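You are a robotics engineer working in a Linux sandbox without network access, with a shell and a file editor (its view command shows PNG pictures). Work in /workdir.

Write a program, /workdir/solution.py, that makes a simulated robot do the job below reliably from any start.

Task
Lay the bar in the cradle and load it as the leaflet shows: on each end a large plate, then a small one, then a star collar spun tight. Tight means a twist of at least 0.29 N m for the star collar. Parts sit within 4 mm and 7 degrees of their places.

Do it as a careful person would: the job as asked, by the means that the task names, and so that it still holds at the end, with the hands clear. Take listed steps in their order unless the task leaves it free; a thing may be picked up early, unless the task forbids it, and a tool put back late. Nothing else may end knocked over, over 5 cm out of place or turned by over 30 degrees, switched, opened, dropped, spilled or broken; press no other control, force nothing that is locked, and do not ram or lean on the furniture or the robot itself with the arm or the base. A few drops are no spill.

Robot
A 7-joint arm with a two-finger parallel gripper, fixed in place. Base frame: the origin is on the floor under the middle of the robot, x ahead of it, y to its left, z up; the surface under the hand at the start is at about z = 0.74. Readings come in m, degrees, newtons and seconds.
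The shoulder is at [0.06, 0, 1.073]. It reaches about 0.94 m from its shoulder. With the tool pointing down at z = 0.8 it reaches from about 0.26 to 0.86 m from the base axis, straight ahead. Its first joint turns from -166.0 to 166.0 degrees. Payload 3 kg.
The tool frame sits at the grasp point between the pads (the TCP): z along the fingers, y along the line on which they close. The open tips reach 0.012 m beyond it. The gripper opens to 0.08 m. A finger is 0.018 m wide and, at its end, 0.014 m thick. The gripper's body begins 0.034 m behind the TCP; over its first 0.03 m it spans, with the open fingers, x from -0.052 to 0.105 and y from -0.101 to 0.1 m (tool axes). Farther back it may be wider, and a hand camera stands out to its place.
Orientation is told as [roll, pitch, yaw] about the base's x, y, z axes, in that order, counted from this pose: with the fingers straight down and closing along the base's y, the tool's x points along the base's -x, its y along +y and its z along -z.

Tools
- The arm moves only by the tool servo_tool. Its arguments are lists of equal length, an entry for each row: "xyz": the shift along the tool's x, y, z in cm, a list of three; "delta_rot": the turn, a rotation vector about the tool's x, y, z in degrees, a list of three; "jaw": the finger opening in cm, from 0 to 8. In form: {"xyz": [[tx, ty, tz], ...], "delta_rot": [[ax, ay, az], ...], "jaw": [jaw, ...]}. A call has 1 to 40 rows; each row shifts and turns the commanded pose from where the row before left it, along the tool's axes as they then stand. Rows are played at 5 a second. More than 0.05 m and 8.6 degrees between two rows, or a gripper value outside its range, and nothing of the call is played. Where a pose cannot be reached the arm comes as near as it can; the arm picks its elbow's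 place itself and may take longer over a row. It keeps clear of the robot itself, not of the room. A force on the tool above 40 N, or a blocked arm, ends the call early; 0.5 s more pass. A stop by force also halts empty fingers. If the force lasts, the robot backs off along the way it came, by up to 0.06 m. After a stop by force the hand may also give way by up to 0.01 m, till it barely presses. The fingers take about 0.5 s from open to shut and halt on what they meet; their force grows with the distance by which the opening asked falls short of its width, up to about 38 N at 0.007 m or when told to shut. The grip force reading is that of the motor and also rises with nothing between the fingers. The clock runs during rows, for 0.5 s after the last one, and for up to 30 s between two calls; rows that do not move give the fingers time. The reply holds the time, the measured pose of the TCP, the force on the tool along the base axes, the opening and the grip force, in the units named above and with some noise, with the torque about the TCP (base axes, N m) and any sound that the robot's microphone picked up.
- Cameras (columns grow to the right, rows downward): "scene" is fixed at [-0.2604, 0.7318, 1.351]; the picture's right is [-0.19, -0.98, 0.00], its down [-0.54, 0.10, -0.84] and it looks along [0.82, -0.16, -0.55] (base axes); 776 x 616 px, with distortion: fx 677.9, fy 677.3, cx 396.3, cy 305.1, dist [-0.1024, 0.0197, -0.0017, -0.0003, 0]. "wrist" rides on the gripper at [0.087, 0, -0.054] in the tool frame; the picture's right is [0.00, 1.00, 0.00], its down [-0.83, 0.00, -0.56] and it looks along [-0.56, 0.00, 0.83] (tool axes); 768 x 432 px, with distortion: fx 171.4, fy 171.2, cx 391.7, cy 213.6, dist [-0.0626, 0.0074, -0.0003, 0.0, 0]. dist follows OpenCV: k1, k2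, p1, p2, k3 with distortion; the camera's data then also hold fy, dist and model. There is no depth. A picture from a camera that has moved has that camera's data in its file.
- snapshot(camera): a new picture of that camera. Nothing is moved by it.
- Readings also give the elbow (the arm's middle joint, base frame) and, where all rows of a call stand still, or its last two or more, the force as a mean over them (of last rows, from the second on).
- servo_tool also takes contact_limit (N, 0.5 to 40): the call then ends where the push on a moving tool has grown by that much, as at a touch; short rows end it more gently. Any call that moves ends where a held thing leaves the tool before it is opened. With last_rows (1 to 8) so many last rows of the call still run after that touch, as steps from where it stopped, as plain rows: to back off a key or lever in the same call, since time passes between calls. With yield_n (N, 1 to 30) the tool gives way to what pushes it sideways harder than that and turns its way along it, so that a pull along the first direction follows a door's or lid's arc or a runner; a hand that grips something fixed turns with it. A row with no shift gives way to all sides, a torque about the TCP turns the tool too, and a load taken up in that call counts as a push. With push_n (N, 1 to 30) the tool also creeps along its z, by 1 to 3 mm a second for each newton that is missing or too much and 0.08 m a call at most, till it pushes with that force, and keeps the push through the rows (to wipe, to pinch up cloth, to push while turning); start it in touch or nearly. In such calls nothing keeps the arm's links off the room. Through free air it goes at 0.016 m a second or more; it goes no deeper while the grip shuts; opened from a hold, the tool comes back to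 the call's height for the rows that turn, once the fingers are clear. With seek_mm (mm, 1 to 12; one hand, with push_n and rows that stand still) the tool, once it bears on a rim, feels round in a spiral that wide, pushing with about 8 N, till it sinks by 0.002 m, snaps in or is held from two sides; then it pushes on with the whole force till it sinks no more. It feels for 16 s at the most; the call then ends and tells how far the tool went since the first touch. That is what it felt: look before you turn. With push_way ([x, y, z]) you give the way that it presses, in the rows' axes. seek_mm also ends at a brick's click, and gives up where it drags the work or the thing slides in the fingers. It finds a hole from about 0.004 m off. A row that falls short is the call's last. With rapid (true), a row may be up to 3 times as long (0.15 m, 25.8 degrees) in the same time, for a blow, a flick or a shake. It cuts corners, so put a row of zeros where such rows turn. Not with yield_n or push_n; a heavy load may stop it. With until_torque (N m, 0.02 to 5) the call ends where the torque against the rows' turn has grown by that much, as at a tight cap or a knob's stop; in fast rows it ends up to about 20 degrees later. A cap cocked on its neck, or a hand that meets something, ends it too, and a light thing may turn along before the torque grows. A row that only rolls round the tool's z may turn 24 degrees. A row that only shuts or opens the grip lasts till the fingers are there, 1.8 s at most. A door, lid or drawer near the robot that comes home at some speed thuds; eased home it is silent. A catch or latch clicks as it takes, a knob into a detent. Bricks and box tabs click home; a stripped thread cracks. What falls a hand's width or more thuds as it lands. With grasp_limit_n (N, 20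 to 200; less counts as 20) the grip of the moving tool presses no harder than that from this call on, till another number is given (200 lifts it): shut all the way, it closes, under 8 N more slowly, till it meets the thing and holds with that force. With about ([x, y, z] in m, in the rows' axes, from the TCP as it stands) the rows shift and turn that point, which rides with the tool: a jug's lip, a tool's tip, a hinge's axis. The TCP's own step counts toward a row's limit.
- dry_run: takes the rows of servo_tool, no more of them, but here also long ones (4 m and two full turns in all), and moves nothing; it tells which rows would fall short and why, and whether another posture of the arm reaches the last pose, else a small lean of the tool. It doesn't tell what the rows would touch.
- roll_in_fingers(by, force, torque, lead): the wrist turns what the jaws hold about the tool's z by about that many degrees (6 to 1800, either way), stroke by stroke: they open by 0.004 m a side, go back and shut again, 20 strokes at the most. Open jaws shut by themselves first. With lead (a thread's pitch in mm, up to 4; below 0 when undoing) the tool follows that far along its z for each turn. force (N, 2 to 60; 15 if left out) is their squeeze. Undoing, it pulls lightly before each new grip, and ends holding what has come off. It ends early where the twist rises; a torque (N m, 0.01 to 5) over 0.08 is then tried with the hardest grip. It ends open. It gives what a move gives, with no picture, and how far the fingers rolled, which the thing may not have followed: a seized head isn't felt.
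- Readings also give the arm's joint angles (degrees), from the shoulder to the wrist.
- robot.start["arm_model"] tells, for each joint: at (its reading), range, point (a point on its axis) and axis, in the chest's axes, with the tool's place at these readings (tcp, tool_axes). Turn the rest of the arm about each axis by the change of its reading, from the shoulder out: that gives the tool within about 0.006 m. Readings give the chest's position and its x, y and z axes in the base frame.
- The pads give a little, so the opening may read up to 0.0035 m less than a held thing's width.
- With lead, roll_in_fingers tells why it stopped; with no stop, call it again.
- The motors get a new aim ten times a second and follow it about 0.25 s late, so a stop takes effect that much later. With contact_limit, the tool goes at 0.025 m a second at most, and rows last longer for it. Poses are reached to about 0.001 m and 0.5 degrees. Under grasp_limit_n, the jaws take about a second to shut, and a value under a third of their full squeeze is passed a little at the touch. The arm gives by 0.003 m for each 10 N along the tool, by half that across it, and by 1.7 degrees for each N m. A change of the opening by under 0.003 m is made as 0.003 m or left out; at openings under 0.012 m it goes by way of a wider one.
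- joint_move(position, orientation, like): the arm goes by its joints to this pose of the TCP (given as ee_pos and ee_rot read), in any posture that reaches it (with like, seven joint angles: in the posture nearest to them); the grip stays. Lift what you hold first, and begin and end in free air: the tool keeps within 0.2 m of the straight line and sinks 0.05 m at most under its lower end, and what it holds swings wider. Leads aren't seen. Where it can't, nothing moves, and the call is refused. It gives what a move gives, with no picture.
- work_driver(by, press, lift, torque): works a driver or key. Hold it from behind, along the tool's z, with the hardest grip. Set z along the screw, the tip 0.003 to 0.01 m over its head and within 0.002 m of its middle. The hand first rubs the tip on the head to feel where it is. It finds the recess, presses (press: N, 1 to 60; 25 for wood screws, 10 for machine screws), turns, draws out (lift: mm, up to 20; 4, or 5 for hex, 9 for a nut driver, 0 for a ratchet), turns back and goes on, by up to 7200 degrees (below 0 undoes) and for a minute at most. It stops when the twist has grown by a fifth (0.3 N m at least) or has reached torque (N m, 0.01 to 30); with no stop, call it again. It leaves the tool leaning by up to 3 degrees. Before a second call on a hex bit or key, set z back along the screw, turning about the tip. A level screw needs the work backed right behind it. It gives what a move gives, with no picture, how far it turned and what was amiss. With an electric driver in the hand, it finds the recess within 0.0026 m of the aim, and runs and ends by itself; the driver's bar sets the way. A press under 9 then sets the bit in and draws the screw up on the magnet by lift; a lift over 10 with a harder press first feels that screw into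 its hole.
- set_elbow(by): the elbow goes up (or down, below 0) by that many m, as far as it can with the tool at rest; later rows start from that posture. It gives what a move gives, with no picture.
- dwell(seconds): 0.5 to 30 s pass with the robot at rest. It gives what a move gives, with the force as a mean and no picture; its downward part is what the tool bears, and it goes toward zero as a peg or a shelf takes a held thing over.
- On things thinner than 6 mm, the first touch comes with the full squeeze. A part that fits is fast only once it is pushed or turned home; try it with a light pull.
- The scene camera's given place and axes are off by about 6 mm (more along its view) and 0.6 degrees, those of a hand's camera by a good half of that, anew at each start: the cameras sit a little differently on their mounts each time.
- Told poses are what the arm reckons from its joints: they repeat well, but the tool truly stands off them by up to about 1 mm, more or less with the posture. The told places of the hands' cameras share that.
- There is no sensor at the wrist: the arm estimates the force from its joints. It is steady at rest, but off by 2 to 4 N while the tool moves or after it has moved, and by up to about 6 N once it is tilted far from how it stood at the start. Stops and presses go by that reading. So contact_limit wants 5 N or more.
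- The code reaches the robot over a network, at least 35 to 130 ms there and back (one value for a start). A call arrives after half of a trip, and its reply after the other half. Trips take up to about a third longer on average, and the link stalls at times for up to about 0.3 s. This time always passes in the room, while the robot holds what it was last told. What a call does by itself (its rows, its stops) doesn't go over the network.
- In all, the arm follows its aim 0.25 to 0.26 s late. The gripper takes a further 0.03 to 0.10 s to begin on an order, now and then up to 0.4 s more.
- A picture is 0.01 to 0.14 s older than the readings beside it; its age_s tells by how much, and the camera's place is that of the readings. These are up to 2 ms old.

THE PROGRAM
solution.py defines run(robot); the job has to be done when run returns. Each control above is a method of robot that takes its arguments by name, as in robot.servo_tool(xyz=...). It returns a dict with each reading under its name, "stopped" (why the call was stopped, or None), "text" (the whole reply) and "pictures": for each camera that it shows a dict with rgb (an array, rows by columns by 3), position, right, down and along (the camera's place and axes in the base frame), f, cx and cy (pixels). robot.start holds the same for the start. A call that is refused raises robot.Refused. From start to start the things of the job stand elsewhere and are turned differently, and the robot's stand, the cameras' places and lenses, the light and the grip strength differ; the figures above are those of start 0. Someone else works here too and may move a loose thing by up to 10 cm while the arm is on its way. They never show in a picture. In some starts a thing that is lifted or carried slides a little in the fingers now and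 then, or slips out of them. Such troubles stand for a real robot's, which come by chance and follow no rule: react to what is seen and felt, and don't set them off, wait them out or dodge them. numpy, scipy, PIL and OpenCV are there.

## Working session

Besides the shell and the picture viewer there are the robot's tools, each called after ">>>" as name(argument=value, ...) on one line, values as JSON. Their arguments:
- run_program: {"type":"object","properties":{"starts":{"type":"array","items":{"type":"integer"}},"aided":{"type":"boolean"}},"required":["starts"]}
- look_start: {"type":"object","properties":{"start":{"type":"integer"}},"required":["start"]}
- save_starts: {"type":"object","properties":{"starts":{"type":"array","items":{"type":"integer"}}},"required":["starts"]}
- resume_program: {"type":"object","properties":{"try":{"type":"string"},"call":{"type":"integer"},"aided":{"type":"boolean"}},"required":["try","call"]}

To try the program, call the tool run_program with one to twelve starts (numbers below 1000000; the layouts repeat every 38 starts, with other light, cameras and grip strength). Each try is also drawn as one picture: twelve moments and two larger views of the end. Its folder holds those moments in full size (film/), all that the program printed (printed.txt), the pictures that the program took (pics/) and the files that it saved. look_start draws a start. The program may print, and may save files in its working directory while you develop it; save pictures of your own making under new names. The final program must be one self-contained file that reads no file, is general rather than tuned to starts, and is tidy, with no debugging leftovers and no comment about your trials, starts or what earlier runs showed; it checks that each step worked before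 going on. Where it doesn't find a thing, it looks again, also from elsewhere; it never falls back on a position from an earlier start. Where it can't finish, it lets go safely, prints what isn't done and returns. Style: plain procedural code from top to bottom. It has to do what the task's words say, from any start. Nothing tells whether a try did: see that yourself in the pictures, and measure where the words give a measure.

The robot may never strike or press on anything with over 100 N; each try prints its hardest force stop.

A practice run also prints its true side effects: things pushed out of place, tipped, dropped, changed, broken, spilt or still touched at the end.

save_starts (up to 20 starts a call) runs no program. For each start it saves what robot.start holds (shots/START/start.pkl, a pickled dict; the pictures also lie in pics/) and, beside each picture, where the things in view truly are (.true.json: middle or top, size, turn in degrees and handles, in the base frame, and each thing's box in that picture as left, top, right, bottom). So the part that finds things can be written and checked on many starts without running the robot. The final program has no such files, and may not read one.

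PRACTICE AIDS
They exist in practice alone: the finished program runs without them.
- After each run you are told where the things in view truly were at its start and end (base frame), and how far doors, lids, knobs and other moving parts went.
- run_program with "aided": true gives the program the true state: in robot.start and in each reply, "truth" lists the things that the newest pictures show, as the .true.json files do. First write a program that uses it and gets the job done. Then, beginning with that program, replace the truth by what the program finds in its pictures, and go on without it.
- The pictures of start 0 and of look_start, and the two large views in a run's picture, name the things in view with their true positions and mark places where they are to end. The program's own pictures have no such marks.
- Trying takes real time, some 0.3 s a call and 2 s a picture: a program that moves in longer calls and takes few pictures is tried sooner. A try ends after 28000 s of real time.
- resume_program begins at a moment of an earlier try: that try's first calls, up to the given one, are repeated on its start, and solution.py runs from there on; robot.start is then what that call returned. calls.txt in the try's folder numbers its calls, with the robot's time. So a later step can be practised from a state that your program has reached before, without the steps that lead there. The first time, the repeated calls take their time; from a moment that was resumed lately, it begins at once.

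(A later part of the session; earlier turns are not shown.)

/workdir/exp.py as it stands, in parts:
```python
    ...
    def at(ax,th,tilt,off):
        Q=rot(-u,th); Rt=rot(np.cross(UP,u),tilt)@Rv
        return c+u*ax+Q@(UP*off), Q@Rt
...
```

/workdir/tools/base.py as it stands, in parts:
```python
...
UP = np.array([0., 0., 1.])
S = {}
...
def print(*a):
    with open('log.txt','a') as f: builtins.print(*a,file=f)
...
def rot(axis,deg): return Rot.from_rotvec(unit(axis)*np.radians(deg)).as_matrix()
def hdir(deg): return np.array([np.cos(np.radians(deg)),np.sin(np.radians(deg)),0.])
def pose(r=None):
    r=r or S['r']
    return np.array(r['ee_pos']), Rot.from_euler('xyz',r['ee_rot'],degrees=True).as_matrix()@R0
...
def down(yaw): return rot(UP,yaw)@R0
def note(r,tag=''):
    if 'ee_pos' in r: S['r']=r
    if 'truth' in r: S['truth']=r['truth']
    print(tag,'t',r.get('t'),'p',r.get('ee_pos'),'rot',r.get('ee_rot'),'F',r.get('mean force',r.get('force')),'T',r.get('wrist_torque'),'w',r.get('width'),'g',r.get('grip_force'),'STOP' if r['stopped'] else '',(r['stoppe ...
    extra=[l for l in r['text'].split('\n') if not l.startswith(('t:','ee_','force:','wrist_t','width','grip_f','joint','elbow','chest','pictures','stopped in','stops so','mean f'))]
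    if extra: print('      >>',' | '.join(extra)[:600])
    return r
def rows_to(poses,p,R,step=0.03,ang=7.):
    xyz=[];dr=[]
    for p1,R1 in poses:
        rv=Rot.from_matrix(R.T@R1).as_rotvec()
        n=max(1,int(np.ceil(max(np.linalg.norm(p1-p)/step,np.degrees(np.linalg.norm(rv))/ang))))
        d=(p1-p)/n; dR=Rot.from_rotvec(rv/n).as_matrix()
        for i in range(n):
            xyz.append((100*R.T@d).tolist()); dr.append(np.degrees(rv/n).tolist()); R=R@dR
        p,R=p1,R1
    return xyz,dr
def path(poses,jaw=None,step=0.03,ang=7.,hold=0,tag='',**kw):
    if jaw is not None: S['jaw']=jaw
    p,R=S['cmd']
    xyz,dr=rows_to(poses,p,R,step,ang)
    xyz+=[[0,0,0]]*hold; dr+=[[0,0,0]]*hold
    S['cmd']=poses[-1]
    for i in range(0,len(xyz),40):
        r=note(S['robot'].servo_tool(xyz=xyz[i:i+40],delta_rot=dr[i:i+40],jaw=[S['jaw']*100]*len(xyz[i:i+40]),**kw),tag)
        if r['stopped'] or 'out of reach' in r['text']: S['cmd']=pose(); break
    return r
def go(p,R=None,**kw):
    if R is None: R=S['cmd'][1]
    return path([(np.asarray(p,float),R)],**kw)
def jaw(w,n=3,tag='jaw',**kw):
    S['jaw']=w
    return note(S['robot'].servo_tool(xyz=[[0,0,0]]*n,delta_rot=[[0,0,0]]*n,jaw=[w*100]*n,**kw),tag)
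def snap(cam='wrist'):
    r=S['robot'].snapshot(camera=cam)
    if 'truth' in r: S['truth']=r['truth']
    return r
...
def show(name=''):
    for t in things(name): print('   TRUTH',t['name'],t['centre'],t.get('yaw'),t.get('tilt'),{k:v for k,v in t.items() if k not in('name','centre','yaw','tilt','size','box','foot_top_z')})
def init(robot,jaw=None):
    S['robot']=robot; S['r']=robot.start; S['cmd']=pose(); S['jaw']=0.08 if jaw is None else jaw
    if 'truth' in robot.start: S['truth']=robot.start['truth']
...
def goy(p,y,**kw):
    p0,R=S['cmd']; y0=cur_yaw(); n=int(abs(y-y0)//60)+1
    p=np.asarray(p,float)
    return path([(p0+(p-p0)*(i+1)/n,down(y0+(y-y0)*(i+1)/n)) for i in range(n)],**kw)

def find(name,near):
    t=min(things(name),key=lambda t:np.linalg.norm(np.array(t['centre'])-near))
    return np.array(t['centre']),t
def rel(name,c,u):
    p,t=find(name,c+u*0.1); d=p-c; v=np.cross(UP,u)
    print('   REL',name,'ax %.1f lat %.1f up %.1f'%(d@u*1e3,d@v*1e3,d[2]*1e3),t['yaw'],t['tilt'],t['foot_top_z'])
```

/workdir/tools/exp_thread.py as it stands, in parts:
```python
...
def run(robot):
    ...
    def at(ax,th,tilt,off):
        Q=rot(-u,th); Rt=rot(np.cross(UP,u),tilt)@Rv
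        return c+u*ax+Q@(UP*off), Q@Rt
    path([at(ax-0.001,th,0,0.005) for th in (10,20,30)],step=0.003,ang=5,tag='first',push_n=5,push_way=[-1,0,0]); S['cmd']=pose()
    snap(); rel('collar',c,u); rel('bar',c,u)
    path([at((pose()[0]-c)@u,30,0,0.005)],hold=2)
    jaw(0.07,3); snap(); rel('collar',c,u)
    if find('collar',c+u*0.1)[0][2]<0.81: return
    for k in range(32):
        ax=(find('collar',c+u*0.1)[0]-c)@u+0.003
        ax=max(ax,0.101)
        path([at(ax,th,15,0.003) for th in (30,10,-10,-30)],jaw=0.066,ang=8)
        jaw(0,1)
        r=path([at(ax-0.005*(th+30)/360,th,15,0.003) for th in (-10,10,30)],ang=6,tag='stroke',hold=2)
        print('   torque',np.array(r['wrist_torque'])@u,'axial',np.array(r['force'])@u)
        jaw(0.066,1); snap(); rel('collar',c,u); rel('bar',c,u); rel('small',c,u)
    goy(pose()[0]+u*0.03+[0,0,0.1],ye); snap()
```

```bash
cd /workdir && cat tools/cam.py tools/mont.py tools/pr.sh tools/summ2.py; cat exp.py; cat shots/0/pics/000_scene.true.json
```

```text
import numpy as np, cv2, json
np.set_printoptions(precision=4, suppress=True, linewidth=200)
def load(f):
    c=json.load(open(f[:-4]+'.json')); c={k:(np.array(v) if isinstance(v,list) else v) for k,v in c.items()}
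    c['rgb']=cv2.imread(f)[:,:,::-1].copy(); return c
def axes(c): return np.array([c['right'],c['down'],c['along']])
def proj(c,P):
    q=(np.asarray(P,float)-c['position'])@axes(c).T
    x=q[...,0]/q[...,2]; y=q[...,1]/q[...,2]; k1,k2,p1,p2,k3=c['dist']
    r2=x*x+y*y; g=1+r2*(k1+r2*(k2+r2*k3))
    return np.stack([c['f']*(x*g+2*p1*x*y+p2*(r2+2*x*x))+c['cx'],c['fy']*(y*g+p1*(r2+2*y*y)+2*p2*x*y)+c['cy']],-1)
def ortho(c,o,u,v,w,h,s=0.0002):
    X,Y=np.meshgrid(np.arange(-w,w,s),np.arange(h,-h,-s))
    uv=proj(c,o+X[...,None]*u+Y[...,None]*v).astype(np.float32)
    im=cv2.remap(c['rgb'][:,:,::-1],uv[...,0],uv[...,1],cv2.INTER_CUBIC)
    for k in range(-int(w*100),int(w*100)+1):
        x=int(round((k/100+w)/s)); cv2.line(im,(x,0),(x,12),(0,0,255),1); cv2.putText(im,str(k),(x-5,26),0,0.4,(0,0,255),1)
        for j in range(-int(h*100),int(h*100)+1): cv2.circle(im,(x,int(round((h-j/100)/s))),1,(0,0,255) if k and j else (255,0,0),-1)
    return im
def hdir(deg): return np.array([np.cos(np.radians(deg)),np.sin(np.radians(deg)),0.])
UP=np.array([0,0,1.])
import sys,cv2,numpy as np
# usage: mont.py out cols scale crop(x0,y0,x1,y1|-) files...
out,cols,sc,crop=sys.argv[1],int(sys.argv[2]),float(sys.argv[3]),sys.argv[4]
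ims=[]
for f in sys.argv[5:]:
    im=cv2.imread(f)
    if crop!='-':
        x0,y0,x1,y1=map(int,crop.split(',')); im=im[y0:y1,x0:x1]
    im=cv2.resize(im,None,fx=sc,fy=sc,interpolation=cv2.INTER_CUBIC if sc>1 else cv2.INTER_AREA)
    cv2.putText(im,f.split('/')[-1][:-4],(5,18),0,0.55,(0,0,255),2)
    ims.append(im)
h=max(i.shape[0] for i in ims); w=max(i.shape[1] for i in ims)
ims=[cv2.copyMakeBorder(i,0,h-i.shape[0],0,w-i.shape[1],cv2.BORDER_CONSTANT) for i in ims]
while len(ims)%cols: ims.append(ims[0]*0)
cv2.imwrite(out,np.vstack([np.hstack(ims[r:r+cols]) for r in range(0,len(ims),cols)]))
#!/bin/bash
# compact print
sed -e "s/joints allow a turn about the tool's z of: \[[^]]*\]//" -e 's/stops so far: [^|]*//' -e 's/| stopped in row.*//' -e 's/; the commanded pose.*//' $1/printed.txt | grep -v '^ *>> *[| ]*$' | cut -c1-${2:-260}
import pickle, json, sys, numpy as np
np.set_printoptions(precision=3, suppress=True, linewidth=200)
names=set()
for i in range(40):
    s=pickle.load(open(f'shots/{i}/start.pkl','rb'))
    th={}
    for c in ('scene','wrist'):
        for t in json.load(open(f'shots/{i}/pics/000_{c}.true.json'))['things']:
            th[(t['name'],tuple(t['centre']))]=t
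            names.add((t['name'],tuple(t.get('size',())),t['centre'][2]))
    o=f'{i:2d} '
    for k,t in sorted(th.items()):
        x,y,z=t['centre']; r=np.hypot(x-.06,y); a=np.degrees(np.arctan2(y,x-.06))
        if 'cradle' in k[0]: o+=f"CR r{r:.2f} a{a:4.0f} rel{(t['yaw']-a+90)%180-90:4.0f} | "
        if 'bar' in k[0]: o+=f"BAR r{r:.2f} a{a:4.0f} rel{(t['yaw']-a+90)%180-90:4.0f} | "
        if 'collar' in k[0]: o+=f"C r{r:.2f} a{a:4.0f} rel{(t['yaw']-a+90)%180-90:4.0f} | "
        if 'large' in k[0]: o+=f"L r{r:.2f} a{a:4.0f} | "
    print(o)
print(names)
def run(robot):
    init(robot)
    c=np.array([0.42,0.42,0.95]); u=hdir(-45); Rv=down(135)
    goy(c,135,hold=3)
    def at(ax,th,tilt,off):
        Q=rot(-u,th); Rt=rot(np.cross(UP,u),tilt)@Rv
        return c+u*ax+Q@(UP*off), Q@Rt
    def err(tag): print('ERR',tag,1e3*(pose()[0]-S['cmd'][0]),np.degrees(Rot.from_matrix(pose()[1]@S['cmd'][1].T).as_rotvec()))
    for k in range(6):
        path([at(0,th,15,0.003) for th in (30,10,-10,-30)],ang=8); err('a')
        path([at(-0.005*(th+30)/360,th,15,0.003) for th in (-10,10,30)],ang=6,hold=2); err('b')
    for k in range(6):
        path([at(0,th,15,0.003) for th in (30,10,-10,-30)],jaw=0.066,ang=8); err('c')
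        jaw(0,1)
        path([at(-0.005*(th+30)/360,th,15,0.003) for th in (-10,10,30)],ang=6,hold=2); err('d')
        jaw(0.066,1)
    for k in range(8):
        go(S['cmd'][0]+[0.0003,0,0],hold=2); err('small step')
    print(robot.dry_run(xyz=[[0,0,30],[50,0,0]],delta_rot=[[0,0,0],[0,0,0]],jaw=[8,8]))
{"time_s": 0.0, "things": [{"name": "dumbbell cradle", "centre": [0.512, 0.631, 0.788], "size": [0.13, 0.16, 0.097], "yaw": 24.0, "tilt": 0, "foot_top_z": [0.74, 0.837], "box": [298, 283, 438, 404]}, {"name": "dumbbell bar", "centre": [0.412, 0.535, 0.762], "size": [0.044, 0.044, 0.216], "yaw": -137.0, "tilt": 90, "foot_top_z": [0.737, 0.787], "box": [395, 340, 496, 438]}, {"name": "large weight plate", "centre": [0.33, 0.722, 0.794], "size": [0.092, 0.092, 0.013], "yaw": 80.0, "tilt": 90, "foot_top_z": [0.746, 0.842], "box": [274, 396, 352, 452]}, {"name": "small weight plate", "centre": [0.279, 0.734, 0.784], "size": [0.073, 0.073, 0.012], "yaw": -100.0, "tilt": 90, "foot_top_z": [0.747, 0.822], "box": [274, 440, 339, 485]}, {"name": "large weight plate", "centre": [0.734, 0.413, 0.794], "size": [0.092, 0.092, 0.013], "yaw": -151.0, "tilt": 90, "foot_top_z": [0.746, 0.842], "box": [452, 218, 493, 269]}, {"name": "small weight plate", "centre": [0.757, 0.366, 0.784], "size": [0.073, 0.073, 0.012], "yaw": 29.0, "tilt": 90, "foot_top_z": [0.747, 0.822], "box": [482, 219, 511, 258]}, {"name": "star collar", "centre": [0.228, 0.742, 0.772], "size": [0.048, 0.051, 0.018], "yaw": 163.0, "tilt": 90, "foot_top_z": [0.748, 0.796], "box": [279, 491, 328, 524]}, {"name": "star collar", "centre": [0.784, 0.321, 0.772], "size": [0.048, 0.051, 0.018], "yaw": -67.0, "tilt": 90, "foot_top_z": [0.748, 0.796], "box": [505, 224, 525, 249]}, {"name": "plate stand", "centre": [0.279, 0.733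, 0.751], "size": [0.16, 0.09, 0.022], "yaw": -10.0, "tilt": 0, "foot_top_z": [0.74, 0.762], "box": [260, 439, 353, 550]}]}
```

View /workdir/start0/pics/000_scene.png

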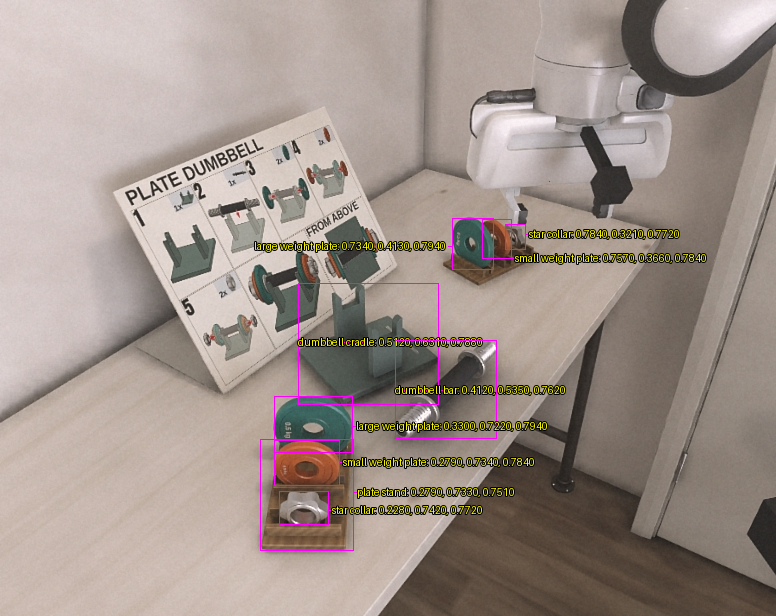

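```bash
cd /workdir && python3 tools/summ2.py | head -41; cat runs/015_start37/calls.txt | head -5; ls runs/015_start37
```

```text
 0 BAR r0.64 a  57 rel -14 | CR r0.78 a  54 rel -30 | L r0.77 a  69 | L r0.79 a  31 | C r0.76 a  77 rel  86 | C r0.79 a  24 rel  89 | 
 1 BAR r0.54 a  53 rel  -7 | CR r0.69 a  52 rel  80 | L r0.65 a  75 | L r0.64 a  27 | C r0.69 a  83 rel  57 | C r0.66 a  18 rel -81 | 
 2 BAR r0.57 a  75 rel -27 | CR r0.68 a  61 rel -26 | L r0.74 a  91 | L r0.68 a  42 | C r0.85 a  91 rel  -0 | C r0.67 a  34 rel  86 | 
 3 BAR r0.50 a  29 rel  18 | CR r0.66 a  42 rel -16 | L r0.71 a  59 | L r0.74 a  12 | C r0.69 a  67 rel  90 | C r0.73 a   4 rel  86 | 
 4 BAR r0.59 a  16 rel -14 | CR r0.74 a   6 rel -78 | L r0.79 a  24 | L r0.77 a  -9 | C r0.86 a  29 rel  40 | C r0.80 a -17 rel -76 | 
 5 BAR r0.61 a  56 rel -11 | CR r0.76 a  48 rel -58 | L r0.80 a  70 | L r0.61 a  32 | C r0.87 a  75 rel  34 | C r0.65 a  23 rel -72 | 
 6 BAR r0.51 a  55 rel -11 | CR r0.68 a  54 rel  13 | L r0.66 a  76 | L r0.60 a  37 | C r0.74 a  82 rel  34 | C r0.59 a  27 rel  81 | 
 7 BAR r0.59 a  67 rel -19 | CR r0.78 a  68 rel -35 | L r0.76 a  84 | L r0.69 a  49 | C r0.83 a  89 rel  33 | C r0.70 a  40 rel -81 | 
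 8 BAR r0.61 a  53 rel  -2 | CR r0.73 a  49 rel   4 | L r0.76 a  74 | L r0.64 a  28 | C r0.81 a  81 rel  54 | C r0.71 a  21 rel -49 | 
 9 BAR r0.58 a  75 rel -34 | CR r0.72 a  68 rel  18 | L r0.76 a  85 | L r0.54 a  44 | C r0.77 a  92 rel  73 | C r0.53 a  33 rel  84 | 
10 BAR r0.66 a  68 rel -20 | CR r0.82 a  68 rel   7 | L r0.74 a  81 | L r0.73 a  48 | C r0.81 a  87 rel  40 | C r0.74 a  40 rel -84 | 
11 BAR r0.58 a  55 rel  -8 | CR r0.71 a  55 rel -18 | L r0.71 a  77 | L r0.69 a  40 | C r0.80 a  81 rel  27 | C r0.71 a  31 rel -84 | 
12 BAR r0.60 a  50 rel   3 | CR r0.75 a  46 rel  27 | L r0.69 a  69 | L r0.74 a  25 | C r0.75 a  76 rel  45 | 
13 BAR r0.59 a  63 rel -16 | CR r0.70 a  57 rel -21 | L r0.67 a  77 | L r0.58 a  40 | C r0.75 a  83 rel  32 | C r0.61 a  30 rel -75 | 
14 BAR r0.55 a  59 rel -18 | CR r0.71 a  60 rel  72 | L r0.71 a  77 | L r0.61 a  41 | C r0.79 a  82 rel  31 | C r0.62 a  31 rel -87 | 
15 BAR r0.50 a  53 rel   3 | CR r0.66 a  42 rel  81 | L r0.66 a  66 | L r0.71 a  29 | C r0.75 a  70 rel  25 | C r0.69 a  20 rel  75 | 
16 BAR r0.55 a  56 rel -17 | CR r0.71 a  58 rel -33 | L r0.81 a  75 | L r0.60 a  38 | C r0.83 a  82 rel  68 | C r0.63 a  29 rel -69 | 
17 BAR r0.59 a  59 rel -10 | CR r0.77 a  54 rel  90 | L r0.79 a  72 | L r0.76 a  39 | C r0.89 a  75 rel  18 | C r0.77 a  31 rel -88 | 
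18 BAR r0.66 a  67 rel -36 | CR r0.79 a  57 rel  71 | L r0.79 a  80 | L r0.73 a  41 | C r0.84 a  86 rel  52 | C r0.79 a  34 rel -59 | 
19 BAR r0.62 a  60 rel -20 | CR r0.77 a  65 rel -22 | L r0.66 a  75 | L r0.56 a  37 | C r0.70 a  83 rel  53 | C r0.60 a  27 rel -72 | 
20 BAR r0.53 a  59 rel  -1 | CR r0.72 a  64 rel  -3 | L r0.76 a  86 | L r0.67 a  51 | C r0.86 a  88 rel  11 | C r0.64 a  43 rel  70 | 
21 BAR r0.51 a  46 rel   5 | CR r0.65 a  44 rel -89 | L r0.75 a  67 | L r0.62 a  24 | C r0.78 a  75 rel  66 | C r0.62 a  15 rel  89 | 
22 BAR r0.46 a  40 rel  10 | CR r0.60 a  41 rel -16 | L r0.65 a  70 | L r0.61 a  25 | C r0.71 a  77 rel  47 | C r0.70 a  20 rel -38 | 
23 BAR r0.42 a  33 rel   7 | CR r0.57 a  23 rel  21 | L r0.59 a  58 | L r0.69 a   9 | C r0.63 a  67 rel  56 | C r0.73 a   1 rel -72 | 
24 BAR r0.59 a  67 rel -10 | CR r0.73 a  54 rel -21 | L r0.72 a  81 | L r0.59 a  40 | C r0.78 a  88 rel  45 | C r0.58 a  29 rel  84 | 
25 BAR r0.58 a  61 rel -26 | CR r0.76 a  64 rel -82 | L r0.71 a  79 | L r0.72 a  41 | C r0.78 a  85 rel  40 | C r0.68 a  33 rel  71 | 
26 BAR r0.50 a  68 rel -23 | CR r0.63 a  61 rel -50 | L r0.75 a  82 | L r0.58 a  41 | C r0.80 a  88 rel  55 | C r0.59 a  30 rel -82 | 
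27 BAR r0.52 a  59 rel -18 | CR r0.65 a  53 rel  82 | L r0.74 a  77 | L r0.65 a  33 | C r0.75 a  85 rel  76 | C r0.68 a  24 rel -73 | 
28 BAR r0.59 a  68 rel -19 | CR r0.74 a  64 rel -39 | L r0.73 a  84 | L r0.66 a  46 | C r0.83 a  87 rel  21 | C r0.69 a  38 rel -71 | 
29 BAR r0.52 a  73 rel -27 | CR r0.63 a  60 rel -45 | L r0.73 a  83 | L r0.55 a  42 | C r0.81 a  88 rel  33 | C r0.56 a  31 rel -87 | 
30 BAR r0.62 a  58 rel -21 | CR r0.76 a  58 rel  -3 | L r0.72 a  74 | L r0.78 a  30 | C r0.77 a  80 rel  47 | C r0.84 a  24 rel -59 | 
31 BAR r0.50 a  46 rel   8 | CR r0.69 a  34 rel -88 | L r0.73 a  67 | L r0.62 a  18 | C r0.78 a  74 rel  48 | 
32 BAR r0.51 a  57 rel -11 | CR r0.66 a  53 rel -71 | L r0.72 a  79 | L r0.52 a  33 | C r0.79 a  85 rel  41 | C r0.55 a  22 rel -72 | 
33 BAR r0.50 a  57 rel -17 | CR r0.72 a  66 rel  55 | L r0.66 a  86 | L r0.63 a  39 | C r0.75 a  91 rel  24 | C r0.67 a  31 rel -70 | 
34 BAR r0.61 a  56 rel  -5 | CR r0.74 a  55 rel -11 | L r0.71 a  72 | L r0.77 a  38 | C r0.75 a  80 rel  54 | C r0.76 a  30 rel  83 | 
35 BAR r0.67 a  58 rel  20 | CR r0.70 a  39 rel -86 | L r0.77 a  69 | L r0.75 a  26 | C r0.80 a  76 rel  59 | C r0.80 a  19 rel -60 | 
36 BAR r0.51 a  59 rel -11 | CR r0.69 a  64 rel -42 | L r0.72 a  79 | L r0.57 a  33 | C r0.80 a  85 rel  36 | C r0.64 a  26 rel -50 | 
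37 BAR r0.53 a  57 rel  -6 | CR r0.66 a  57 rel  78 | L r0.64 a  77 | L r0.68 a  43 | C r0.69 a  85 rel  51 | C r0.66 a  34 rel  82 | 
38 BAR r0.64 a  57 rel -14 | CR r0.78 a  54 rel -30 | L r0.77 a  69 | L r0.79 a  31 | C r0.76 a  77 rel  86 | C r0.79 a  24 rel  89 | 
39 BAR r0.54 a  53 rel  -7 | CR r0.69 a  52 rel  80 | L r0.65 a  75 | L r0.64 a  27 | C r0.69 a  83 rel  57 | C r0.66 a  18 rel -81 | 
{('plate stand', (0.16, 0.09, 0.022), 0.751), ('dumbbell cradle', (0.13, 0.16, 0.097), 0.788), ('large weight plate', (0.092, 0.092, 0.013), 0.794), ('leaflet', (0.42, 0.193, 0.265), 0.873), ('dumbbell bar', (0.044, 0.044, 0.216), 0.762), ('small weight plate', (0.073, 0.073, 0.012), 0.784), ('star collar', (0.048, 0.051, 0.018), 0.772), ('room door', (), 0.999)}
1 4.9 s servo_tool
2 5.0 s snapshot
3 6.2 s servo_tool
4 7.8 s servo_tool
5 10.0 s servo_tool
calls.txt
film
film.png
log.txt
pics
printed.txt
solution.py
```

```bash
cd /workdir && python3 - <<'E'
s=open('tools/base.py').read()
a=s.index('def rows_to'); b=s.index('def go(')
new='''def rows_to(poses,p,R,step=0.03,ang=7.):
    xyz=[];dr=[];p0,R0_=p,R
    for p1,R1 in poses:
        rv=Rot.from_matrix(R0_.T@R1).as_rotvec()
        n=max(1,int(np.ceil(max(np.linalg.norm(p1-p0)/step,np.degrees(np.linalg.norm(rv))/ang))))
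        for i in range(1,n+1):
            pi=p0+(p1-p0)*i/n; Ri=R0_@Rot.from_rotvec(rv*i/n).as_matrix()
            d=np.round(100*R.T@(pi-p),2); a=np.round(Rot.from_matrix(R.T@Ri).as_rotvec(degrees=True),2)
            xyz.append(d.tolist()); dr.append(a.tolist())
            p=p+R@d/100; R=R@Rot.from_rotvec(a,degrees=True).as_matrix()
        p0,R0_=p1,R1
    return xyz,dr,(p,R)
def path(poses,jaw=None,step=0.03,ang=7.,hold=0,tag='',**kw):
    if jaw is not None: S['jaw']=jaw
    p,R=S['cmd']
    xyz,dr,S['cmd']=rows_to(poses,p,R,step,ang)
    xyz+=[[0,0,0]]*hold; dr+=[[0,0,0]]*hold
    for i in range(0,len(xyz),40):
        r=note(S['robot'].servo_tool(xyz=xyz[i:i+40],delta_rot=dr[i:i+40],jaw=[S['jaw']*100]*len(xyz[i:i+40]),**kw),tag)
        if r['stopped'] or 'out of reach' in r['text']: S['cmd']=pose(); break
    return r
'''
s=s[:a]+new+s[b:]
open('tools/base.py','w').write(s)
e=open('tools/exp_thread.py').read()
a=e.index('    for k in range(32):')
e=e[:a]+'''    for k in range(40):
        ax=(find('collar',c+u*0.1)[0]-c)@u+0.003
        ax=max(ax,0.0995)
        path([at(ax,th,15,0.003) for th in (30,10,-10,-30)],jaw=0.066,ang=8)
        jaw(0,1)
        r=path([at(ax-0.002*(th+30)/360,th,15,0.003) for th in (-10,10,30)],ang=6,tag='stroke',hold=2)
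        print('   torque',np.array(r['wrist_torque'])@u,'axial',np.array(r['force'])@u, 'err',1e3*(pose()[0]-S['cmd'][0]))
        r=jaw(0.066,1); print('   open torque',np.array(r['wrist_torque'])@u,'axial',np.array(r['force'])@u); snap(); rel('collar',c,u); rel('bar',c,u); rel('small',c,u); show('cradle')
    goy(pose()[0]+u*0.03+[0,0,0.1],ye); snap()
'''
open('exp.py','w').write(e)
E
cat tools/base.py exp.py > solution.py
```

```text
(no output)
```

>>> run_program(starts=[37], aided=true)

```text
start 37: the program ran to its end; ended at 444 s after 273 calls; force stops 0; side effects: none; picture: runs/017_start37/film.png
truly, at the start (base frame, m): dumbbell cradle middle [0.417, 0.559, 0.788], turned -45.0 degrees; dumbbell bar middle [0.347, 0.44, 0.762], turned -129.0 degrees; large weight plate middle [0.205, 0.625, 0.794], turned 53.0 degrees; small weight plate middle [0.165, 0.659, 0.784], turned -127.0 degrees; large weight plate middle [0.556, 0.458, 0.794], turned -147.0 degrees; small weight plate middle [0.582, 0.412, 0.784], turned 33.0 degrees; star collar middle [0.123, 0.689, 0.772], turned 136.0 degrees; star collar middle [0.611, 0.369, 0.772], turned -64.0 degrees; plate stand middle [0.583, 0.413, 0.751], turned -57.0 degrees
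truly, at the end (base frame, m): dumbbell cradle middle [0.417, 0.559, 0.788], turned -45.0 degrees; dumbbell bar middle [0.416, 0.56, 0.825], turned 45.0 degrees; large weight plate middle [0.205, 0.625, 0.794], turned 53.0 degrees; small weight plate middle [0.165, 0.659, 0.784], turned -127.0 degrees; large weight plate middle [0.463, 0.511, 0.825], turned 45.0 degrees; small weight plate middle [0.472, 0.503, 0.826], turned 45.0 degrees; star collar middle [0.123, 0.689, 0.772], turned 136.0 degrees; star collar middle [0.483, 0.493, 0.825], turned 45.0 degrees; plate stand middle [0.583, 0.413, 0.751], turned -57.0 degrees; leaflet middle [0.575, 0.697, 0.873], turned -43.0 degrees; plate stand middle [0.165, 0.658, 0.751], turned -37.0 degrees
```

```bash
cd /workdir && grep -E "torque|REL collar|REL bar|STOP" runs/017_start37/log.txt | cut -c1-150 | awk '{printf "%s | ", $0; if ($1=="REL" && $2=="bar") print ""}' | sed -E 's/([0-9]\.[0-9]{3})[0-9]+/\1/g; s/ +/ /g' | cut -c1-260
```

```text
 REL bar ax -0.7 lat -0.7 up 0.0 -135.0 90 [0.8, 0.85] | 
 REL bar ax -0.7 lat -0.7 up 0.0 -135.0 90 [0.8, 0.85] | 
 REL bar ax -0.7 lat -0.7 up 0.0 -135.0 90 [0.8, 0.85] | 
push t 63.0 p [0.502, 0.473, 0.853] rot [0.1, 0.0, 44.9] F [-0.2, 0.5, 0.3] T [-0.11, -0.19, -0.12] w 0.0 g 20.1 STOP stopped in row 4: the force o | REL bar ax -0.7 lat -0.7 up 0.0 -135.0 90 [0.8, 0.85] | 
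 REL collar ax 127.3 lat -0.0 up 0.0 -144.0 90 [0.801, 0.849] | REL collar ax 127.3 lat -0.0 up 0.0 -144.0 90 [0.801, 0.849] | insert t 83.1 p [0.492, 0.483, 0.830] rot [0.1, 0.2, 134.9] F [-0.4, -2.4, -0.2] T [0.15, -0.14, -0.14] w 0.050 g 29.2 STOP stopped i
 REL collar ax 104.7 lat -0.0 up 0.0 -135.0 90 [0.792, 0.858] | REL bar ax -0.7 lat -0.7 up 0.0 -135.0 90 [0.799, 0.851] | 
 REL collar ax 105.4 lat -0.7 up 0.0 -135.0 90 [0.792, 0.858] | torque 0.169 axial 0.212 err [-1.833 1.043 -0.255] | open torque 0.190 axial -0.282 | REL collar ax 105.4 lat -0.7 up 0.0 -135.0 90 [0.798, 0.851] | REL bar ax -0.7 lat -0.7 up 0.0 -135.0 90 [0.79
 torque 0.091 axial -0.070 err [-2.066 1.537 0.064] | open torque 0.106 axial 0.424 | REL collar ax 105.4 lat -0.7 up 0.0 -135.0 90 [0.791, 0.859] | REL bar ax -0.7 lat -0.7 up 0.0 -135.0 90 [0.799, 0.85] | 
 torque 0.233 axial -0.989 err [-1.726 1.468 -0.257] | open torque 0.091 axial -0.494 | REL collar ax 105.4 lat -0.7 up 0.0 45.0 90 [0.794, 0.856] | REL bar ax -0.7 lat -0.7 up 0.0 -135.0 90 [0.799, 0.851] | 
 torque 0.049 axial 2.262 err [-2.040 1.280 -0.756 ] | open torque 0.070 axial 0.212 | REL collar ax 103.9 lat -0.7 up 0.0 45.0 90 [0.795, 0.854] | REL bar ax -0.7 lat -0.7 up 0.0 -135.0 90 [0.798, 0.852] | 
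 torque -0.021 axial 2.757 err [-1.919 1.106 -0.059] | open torque 0.014 axial 0.777 | REL collar ax 103.9 lat -0.7 up 0.0 45.0 90 [0.79, 0.86] | REL bar ax -1.4 lat 0.0 up 0.0 -135.0 90 [0.797, 0.853] | 
 torque 0.098 axial -1.060 err [-2.344 1.307 -0.452] | open torque 0.007 axial -0.141 | REL collar ax 103.9 lat -0.7 up 0.0 -135.0 90 [0.794, 0.855] | REL bar ax -0.7 lat -0.7 up 0.0 -135.0 90 [0.795, 0.854] | 
 torque -0.120 axial -0.353 err [-1.913 1.229 -0.069] | open torque -0.141 axial -0.424 | REL collar ax 103.2 lat -1.4 up 0.0 -135.0 90 [0.794, 0.856] | REL bar ax -0.7 lat -0.7 up 0.0 -135.0 90 [0.795, 0.855] | 
 torque 0.021 axial -0.565 err [-1.657 1.519 -0.146 ] | open torque -0.049 axial -0.494 | REL collar ax 103.9 lat -0.7 up 0.0 -135.0 90 [0.79, 0.86] | REL bar ax -0.7 lat -0.7 up 0.0 -135.0 90 [0.795, 0.855] | 
 torque 0.106 axial 0.707 err [-0.935 1.660 1.829] | open torque -0.007 axial 1.272 | REL collar ax 102.5 lat -0.7 up 0.0 44.0 90 [0.8, 0.849] | REL bar ax -0.7 lat -0.7 up 0.0 -135.0 90 [0.795, 0.855] | 
 torque 0.212 axial -0.141 err [-1.965 1.435 -0.240] | open torque 0.197 axial -0.212 | REL collar ax 102.5 lat -0.7 up 0.0 45.0 90 [0.791, 0.859] | REL bar ax -0.7 lat -0.7 up 0.0 -135.0 90 [0.795, 0.855] | 
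 torque 0.226 axial -0.636 err [-2.038 1.152 0.334] | open torque 0.063 axial 0.707 | REL collar ax 102.5 lat -0.7 up 0.0 45.0 90 [0.791, 0.859] | REL bar ax -0.7 lat -0.7 up 0.0 -135.0 90 [0.795, 0.855] | 
 torque 0.268 axial 0.565 err [-1.966 1.351 -0.561] | open torque 0.289 axial 0.565 | REL collar ax 101.1 lat -0.7 up 0.0 45.0 90 [0.799, 0.85] | REL bar ax -0.7 lat -0.7 up 0.0 -135.0 90 [0.795, 0.855] | 
 torque 0.070 axial -0.777 err [-2.707 2.115 0.588] | open torque -0.035 axial -0.353 | REL collar ax 101.1 lat -0.7 up 0.0 -135.0 90 [0.791, 0.859] | REL bar ax -0.7 lat -0.7 up 0.0 -135.0 90 [0.795, 0.855] | 
 torque 0.042 axial -1.414 err [-1.819 1.693 -0.264] | open torque 0.063 axial -0.848 | REL collar ax 101.8 lat -0.0 up 0.0 -135.0 90 [0.791, 0.859] | REL bar ax 0.0 lat 0.0 up 0.0 -135.0 90 [0.794, 0.856] | 
 torque 0.042 axial -0.212 err [-2.290 1.141 0.006] | open torque 0.190 axial -0.212 | REL collar ax 101.1 lat -0.7 up 0.0 16.0 90 [0.801, 0.849] | REL bar ax 0.0 lat 0.0 up 0.0 -135.0 90 [0.794, 0.856] | 
 torque 0.084 axial -0.424 err [-2.137 1.728 -0.351] | open torque 0.007 axial -0.141 | REL collar ax 101.1 lat -0.7 up 0.0 45.0 90 [0.79, 0.859] | REL bar ax 0.7 lat -0.7 up 0.0 -135.0 90 [0.794, 0.856] | 
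 torque 0.120 axial -0.353 err [-1.959 1.232 0.754] | open torque 0.070 axial 0.353 | REL collar ax 101.1 lat -0.7 up 0.0 45.0 90 [0.791, 0.859] | REL bar ax 0.7 lat -0.7 up 0.0 -135.0 90 [0.794, 0.856] | 
 torque 0.049 axial 0.070 err [-1.878 1.240 -0.338] | open torque -0.077 axial 0.282 | REL collar ax 101.1 lat -0.7 up 0.0 45.0 90 [0.8, 0.85] | REL bar ax 0.0 lat 0.0 up 0.0 -135.0 90 [0.794, 0.856] | 
 torque 0.141 axial -0.070 err [-2.449 1.259 0.752] | open torque 0.091 axial 0.777 | REL collar ax 100.4 lat -1.4 up 0.0 -135.0 90 [0.791, 0.859] | REL bar ax 0.0 lat 0.0 up 0.0 -135.0 90 [0.794, 0.856] | 
 torque 0.084 axial 0.707 err [-2.305 1.438 -0.520] | open torque -0.049 axial 0.636 | REL collar ax 99.7 lat -0.7 up 0.0 -135.0 90 [0.792, 0.858] | REL bar ax 0.7 lat -0.7 up 0.0 -135.0 90 [0.794, 0.856] | 
 torque 0.014 axial 0.707 err [-1.600 1.839 1.096] | open torque 0.021 axial -0.282 | REL collar ax 99.7 lat -0.7 up 0.0 -135.0 90 [0.8, 0.85] | REL bar ax 0.0 lat 0.0 up 0.0 -135.0 90 [0.794, 0.856] | 
 torque 0.049 axial -1.767 err [-1.755 1.475 0.578] | open torque 0.070 axial -0.424 | REL collar ax 99.7 lat -0.7 up 0.0 45.0 90 [0.791, 0.859] | REL bar ax 0.0 lat 0.0 up 0.0 -135.0 90 [0.794, 0.856] | 
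 torque 0.106 axial -0.848 err [-1.865 1.491 -0.516] | open torque 0.077 axial -0.565 | REL collar ax 99.7 lat -0.7 up 0.0 45.0 90 [0.792, 0.858] | REL bar ax 0.7 lat -0.7 up 0.0 -135.0 90 [0.795, 0.854] | 
 torque 0.077 axial -1.414 err [-1.780 2.203 1.474] | open torque 0.070 axial -0.636 | REL collar ax 99.7 lat -0.7 up 0.0 45.0 90 [0.8, 0.85] | REL bar ax 0.7 lat -0.7 up 0.0 -135.0 90 [0.795, 0.854] | 
 torque 0.155 axial 0.282 err [-3.055 1.919 0.458] | open torque 0.162 axial 0.707 | REL collar ax 99.0 lat -1.4 up 0.0 -135.0 90 [0.791, 0.859] | REL bar ax 0.7 lat -0.7 up 0.0 -135.0 90 [0.795, 0.854] | 
 torque 0.155 axial -0.212 err [-1.905 1.402 -0.007] | open torque 0.134 axial 0.848 | REL collar ax 99.0 lat -1.4 up 0.0 -135.0 90 [0.792, 0.858] | REL bar ax 0.7 lat -0.7 up 0.0 -135.0 90 [0.795, 0.854] | 
 torque 0.021 axial -1.131 err [-2.169 1.865 1.054] | open torque 0.127 axial 0.424 | REL collar ax 98.3 lat -0.7 up 0.0 -132.0 90 [0.801, 0.849] | REL bar ax 0.7 lat -0.7 up 0.0 -135.0 90 [0.795, 0.854] | 
 torque 0.077 axial 0.494 err [-2.06 1.672 -0.429] | open torque 0.049 axial 0.989 | REL collar ax 98.3 lat -0.7 up 0.0 45.0 90 [0.79, 0.859] | REL bar ax 0.7 lat -0.7 up 0.0 -135.0 90 [0.796, 0.854] | 
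 torque 0.176 axial -0.494 err [-1.710 1.711 0.949] | open torque 0.169 axial 1.060 | REL collar ax 97.6 lat -1.4 up 0.0 45.0 90 [0.791, 0.859] | REL bar ax 0.7 lat -0.7 up 0.0 -135.0 90 [0.796, 0.854] | 
 torque 0.028 axial 0.707 err [-2.098 1.321 0.567] | open torque 0.091 axial 0.070 | REL collar ax 96.9 lat -0.7 up 0.0 -143.0 90 [0.801, 0.849] | REL bar ax -0.7 lat -0.7 up 0.0 -135.0 90 [0.795, 0.854] | 
 torque -0.070 axial 0.848 err [-1.946 1.570 -0.279] | open torque -0.056 axial 0.565 | REL collar ax 95.5 lat -0.7 up 0.0 -135.0 90 [0.79, 0.859] | REL bar ax -0.7 lat -0.7 up 0.0 -135.0 90 [0.796, 0.854] | 
 torque 0.084 axial -1.131 err [-1.531 1.766 1.329] | open torque -0.049 axial 1.060 | REL collar ax 95.5 lat -0.7 up 0.0 -135.0 90 [0.791, 0.859] | REL bar ax -0.7 lat -0.7 up 0.0 -135.0 90 [0.796, 0.854] | 
 torque 0.120 axial 2.262 err [-1.583 1.204 0.000] | open torque 0.063 axial 0.989 | REL collar ax 95.5 lat 0.7 up 0.0 45.0 90 [0.801, 0.849] | REL bar ax -0.7 lat 0.7 up 0.0 -135.0 90 [0.801, 0.849] | 
 torque -0.014 axial 0.141 err [-2.194 1.319 0.405] | open torque 0.049 axial 0.848 | REL collar ax 94.8 lat -1.4 up 0.0 45.0 90 [0.791, 0.859] | REL bar ax -0.7 lat -0.7 up 0.0 -135.0 90 [0.799, 0.85] | 
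 torque 0.056 axial 0.282 err [-1.908 1.632 -0.393] | open torque 0.049 axial 0.424 | REL collar ax 94.0 lat -0.7 up 0.0 45.0 90 [0.792, 0.858] | REL bar ax -0.7 lat -0.7 up 0.0 -135.0 90 [0.799, 0.851] | 
 torque 0.197 axial -0.919 err [-1.871 1.396 0.754] | open torque -0.028 axial 0.494 | REL collar ax 94.0 lat -0.7 up 0.0 46.0 90 [0.801, 0.849] | REL bar ax -0.7 lat -0.7 up 0.0 -135.0 90 [0.799, 0.851] | 
 torque 0.014 axial 0.353 err [-2.186 1.207 0.457] | open torque 0.098 axial 1.767 | REL collar ax 94.0 lat -0.7 up 0.0 -135.0 90 [0.791, 0.859] | REL bar ax -0.7 lat -0.7 up 0.0 -135.0 90 [0.799, 0.851] | 
 torque 0.028 axial 0.353 err [-1.596 1.225 0.262] | open torque -0.106 axial 1.555 | REL collar ax 93.3 lat -0.0 up 0.0 -135.0 90 [0.791, 0.859] | REL bar ax -0.7 lat 0.7 up 0.0 -135.0 90 [0.794, 0.856] | 
 torque 0.056 axial 0.707 err [-0.850 1.360 1.838] | open torque 0.155 axial -0.212 | REL collar ax 94.0 lat -0.7 up 0.0 -135.0 90 [0.801, 0.849] | REL bar ax 0.0 lat 0.0 up 0.0 44.0 90 [0.802, 0.848] | 
 torque -0.056 axial 2.899 err [-1.665 0.772 -0.454] | open torque -0.049 axial 0.212 | REL collar ax 93.3 lat -0.0 up 0.0 45.0 90 [0.791, 0.859] | REL bar ax -1.4 lat 0.0 up 0.0 45.0 90 [0.795, 0.854] | 
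```

```bash
cd /workdir && tail -12 runs/017_start37/calls.txt; tail -12 runs/017_start37/log.txt | cut -c1-250; cat > exp.py <<'E'
def run(robot):
    init(robot,0.066)
    snap(); print(S['truth'])
    c=np.array([0.417,0.559,0.825]); e=-45; u=hdir(e); Rv=down(135)
    def at(ax,th,tilt,off,dz=0):
        Q=rot(-u,th); Rt=rot(np.cross(UP,u),tilt)@Rv
        return c+u*ax+Q@(UP*off)+UP*dz, Q@Rt
    def rep(tag,r):
        p,R=pose(); d=p-c
        th=-Rot.from_matrix(R@at(0,0,15,0)[1].T).as_rotvec(degrees=True)@u
        F=np.array(r.get('mean force',r['force']))
        print('   ##',tag,'th %.1f'%th,'tq %.2f'%(np.array(r['wrist_torque'])@u),'Fz %.1f Fax %.1f Flat %.1f'%(F[2],F@u,F@np.cross(UP,u)),'ax %.1f lat %.1f z %.1f'%(d@u*1e3,d@np.cross(UP,u)*1e3,d[2]*1e3),'w',r['width'],'bar',find('bar',c)[1]['foot_top_z'],find('collar',c+u*.1)[1]['foot_top_z'])
    ax=0.0975
    for dz in (None,0,-0.003,-0.006):
        r=path([at(ax,th,15,0.003) for th in (30,10,-10,-30)],jaw=0.066,ang=8,hold=2); rep('back',r)
        if dz is not None: r=jaw(0,3); rep('shut',r)
        dz=dz or 0
        r=path([at(ax,-30,15,0.003,dz)],hold=3); rep('press',r)
        for th in (-27,-24,-21,-18,-15,-10,-5,0,10,20,30):
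            r=path([at(ax,th,15,0.003,dz)],ang=3,hold=2); snap(); rep('turn',r)
        r=path([at(ax,30,15,0.003,0)],hold=3); rep('unpress',r)
        r=jaw(0.066,3); rep('open',r)
    snap(); print(S['truth'])
E
cat tools/base.py exp.py > solution.py
```

```text
262 425.9 s servo_tool
263 427.4 s servo_tool
264 430.8 s servo_tool
265 432.6 s servo_tool
266 432.7 s snapshot
267 435.6 s servo_tool
268 437.1 s servo_tool
269 440.4 s servo_tool
270 441.9 s servo_tool
271 441.9 s snapshot
272 443.5 s servo_tool
273 443.6 s snapshot
   TRUTH dumbbell cradle [0.417, 0.559, 0.788] -45.0 0 {}
 t 435.6 p [0.4843, 0.4891, 0.8272] rot [-30.8, -12.9, 142.4] F [0.1, -0.3, -0.4] T [0.16, 0.06, 0.04] w 0.066 g 0.0  
jaw t 437.1 p [0.4845, 0.4889, 0.8272] rot [-30.7, -13.0, 142.4] F [0.46, 0.26, -1.51] T [0.13, 0.08, -0.05] w 0.0471 g 29.1  
stroke t 440.4 p [0.4865, 0.4907, 0.8272] rot [31.1, -13.2, 127.2] F [2.48, -1.02, 0.64] T [-0.05, 0.03, -0.02] w 0.0471 g 29.0  
   torque -0.0565685424949238 axial 2.899137802864845 err [-1.6659  0.7723 -0.4549]
jaw t 441.9 p [0.4863, 0.4916, 0.8267] rot [31.1, -13.1, 127.2] F [0.77, -0.83, 0.3] T [-0.09, -0.02, -0.04] w 0.066 g 0.0  
   open torque -0.049497474683058325 axial 0.2121320343559643
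   REL collar ax 93.3 lat -0.0 up 0.0 45.0 90 [0.791, 0.859]
   REL bar ax -1.4 lat 0.0 up 0.0 45.0 90 [0.795, 0.854]
   REL small ax 78.5 lat -0.7 up 1.0 45.0 90 [0.774, 0.877]
   TRUTH dumbbell cradle [0.417, 0.559, 0.788] -45.0 0 {}
 t 443.5 p [0.5055, 0.4719, 0.9258] rot [0.1, -0.4, 135.0] F [-0.1, 0.0, -1.3] T [-0.01, -0.09, -0.12] w 0.066 g 0.0  
```

>>> resume_program(try="017_start37", call=270, aided=true)

```text
start 37: the program ran to its end; ended at 544 s after 109 calls; force stops 0; side effects: none; picture: runs/018_start37/film.png
truly, at the start (base frame, m): dumbbell cradle middle [0.417, 0.559, 0.788], turned -45.0 degrees; dumbbell bar middle [0.347, 0.44, 0.762], turned -129.0 degrees; large weight plate middle [0.205, 0.625, 0.794], turned 53.0 degrees; small weight plate middle [0.165, 0.659, 0.784], turned -127.0 degrees; large weight plate middle [0.556, 0.458, 0.794], turned -147.0 degrees; small weight plate middle [0.582, 0.412, 0.784], turned 33.0 degrees; star collar middle [0.123, 0.689, 0.772], turned 136.0 degrees; star collar middle [0.611, 0.369, 0.772], turned -64.0 degrees; plate stand middle [0.583, 0.413, 0.751], turned -57.0 degrees
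truly, at the end (base frame, m): dumbbell cradle middle [0.417, 0.559, 0.788], turned -45.0 degrees; dumbbell bar middle [0.417, 0.56, 0.825], turned -135.0 degrees; large weight plate middle [0.205, 0.625, 0.794], turned 53.0 degrees; small weight plate middle [0.165, 0.659, 0.784], turned -127.0 degrees; large weight plate middle [0.464, 0.512, 0.824], turned -135.0 degrees; small weight plate middle [0.473, 0.503, 0.824], turned -135.0 degrees; star collar middle [0.123, 0.689, 0.772], turned 136.0 degrees; star collar middle [0.484, 0.493, 0.825], turned -135.0 degrees; plate stand middle [0.583, 0.413, 0.751], turned -57.0 degrees; leaflet middle [0.575, 0.697, 0.873], turned -43.0 degrees; plate stand middle [0.165, 0.658, 0.751], turned -37.0 degrees
```

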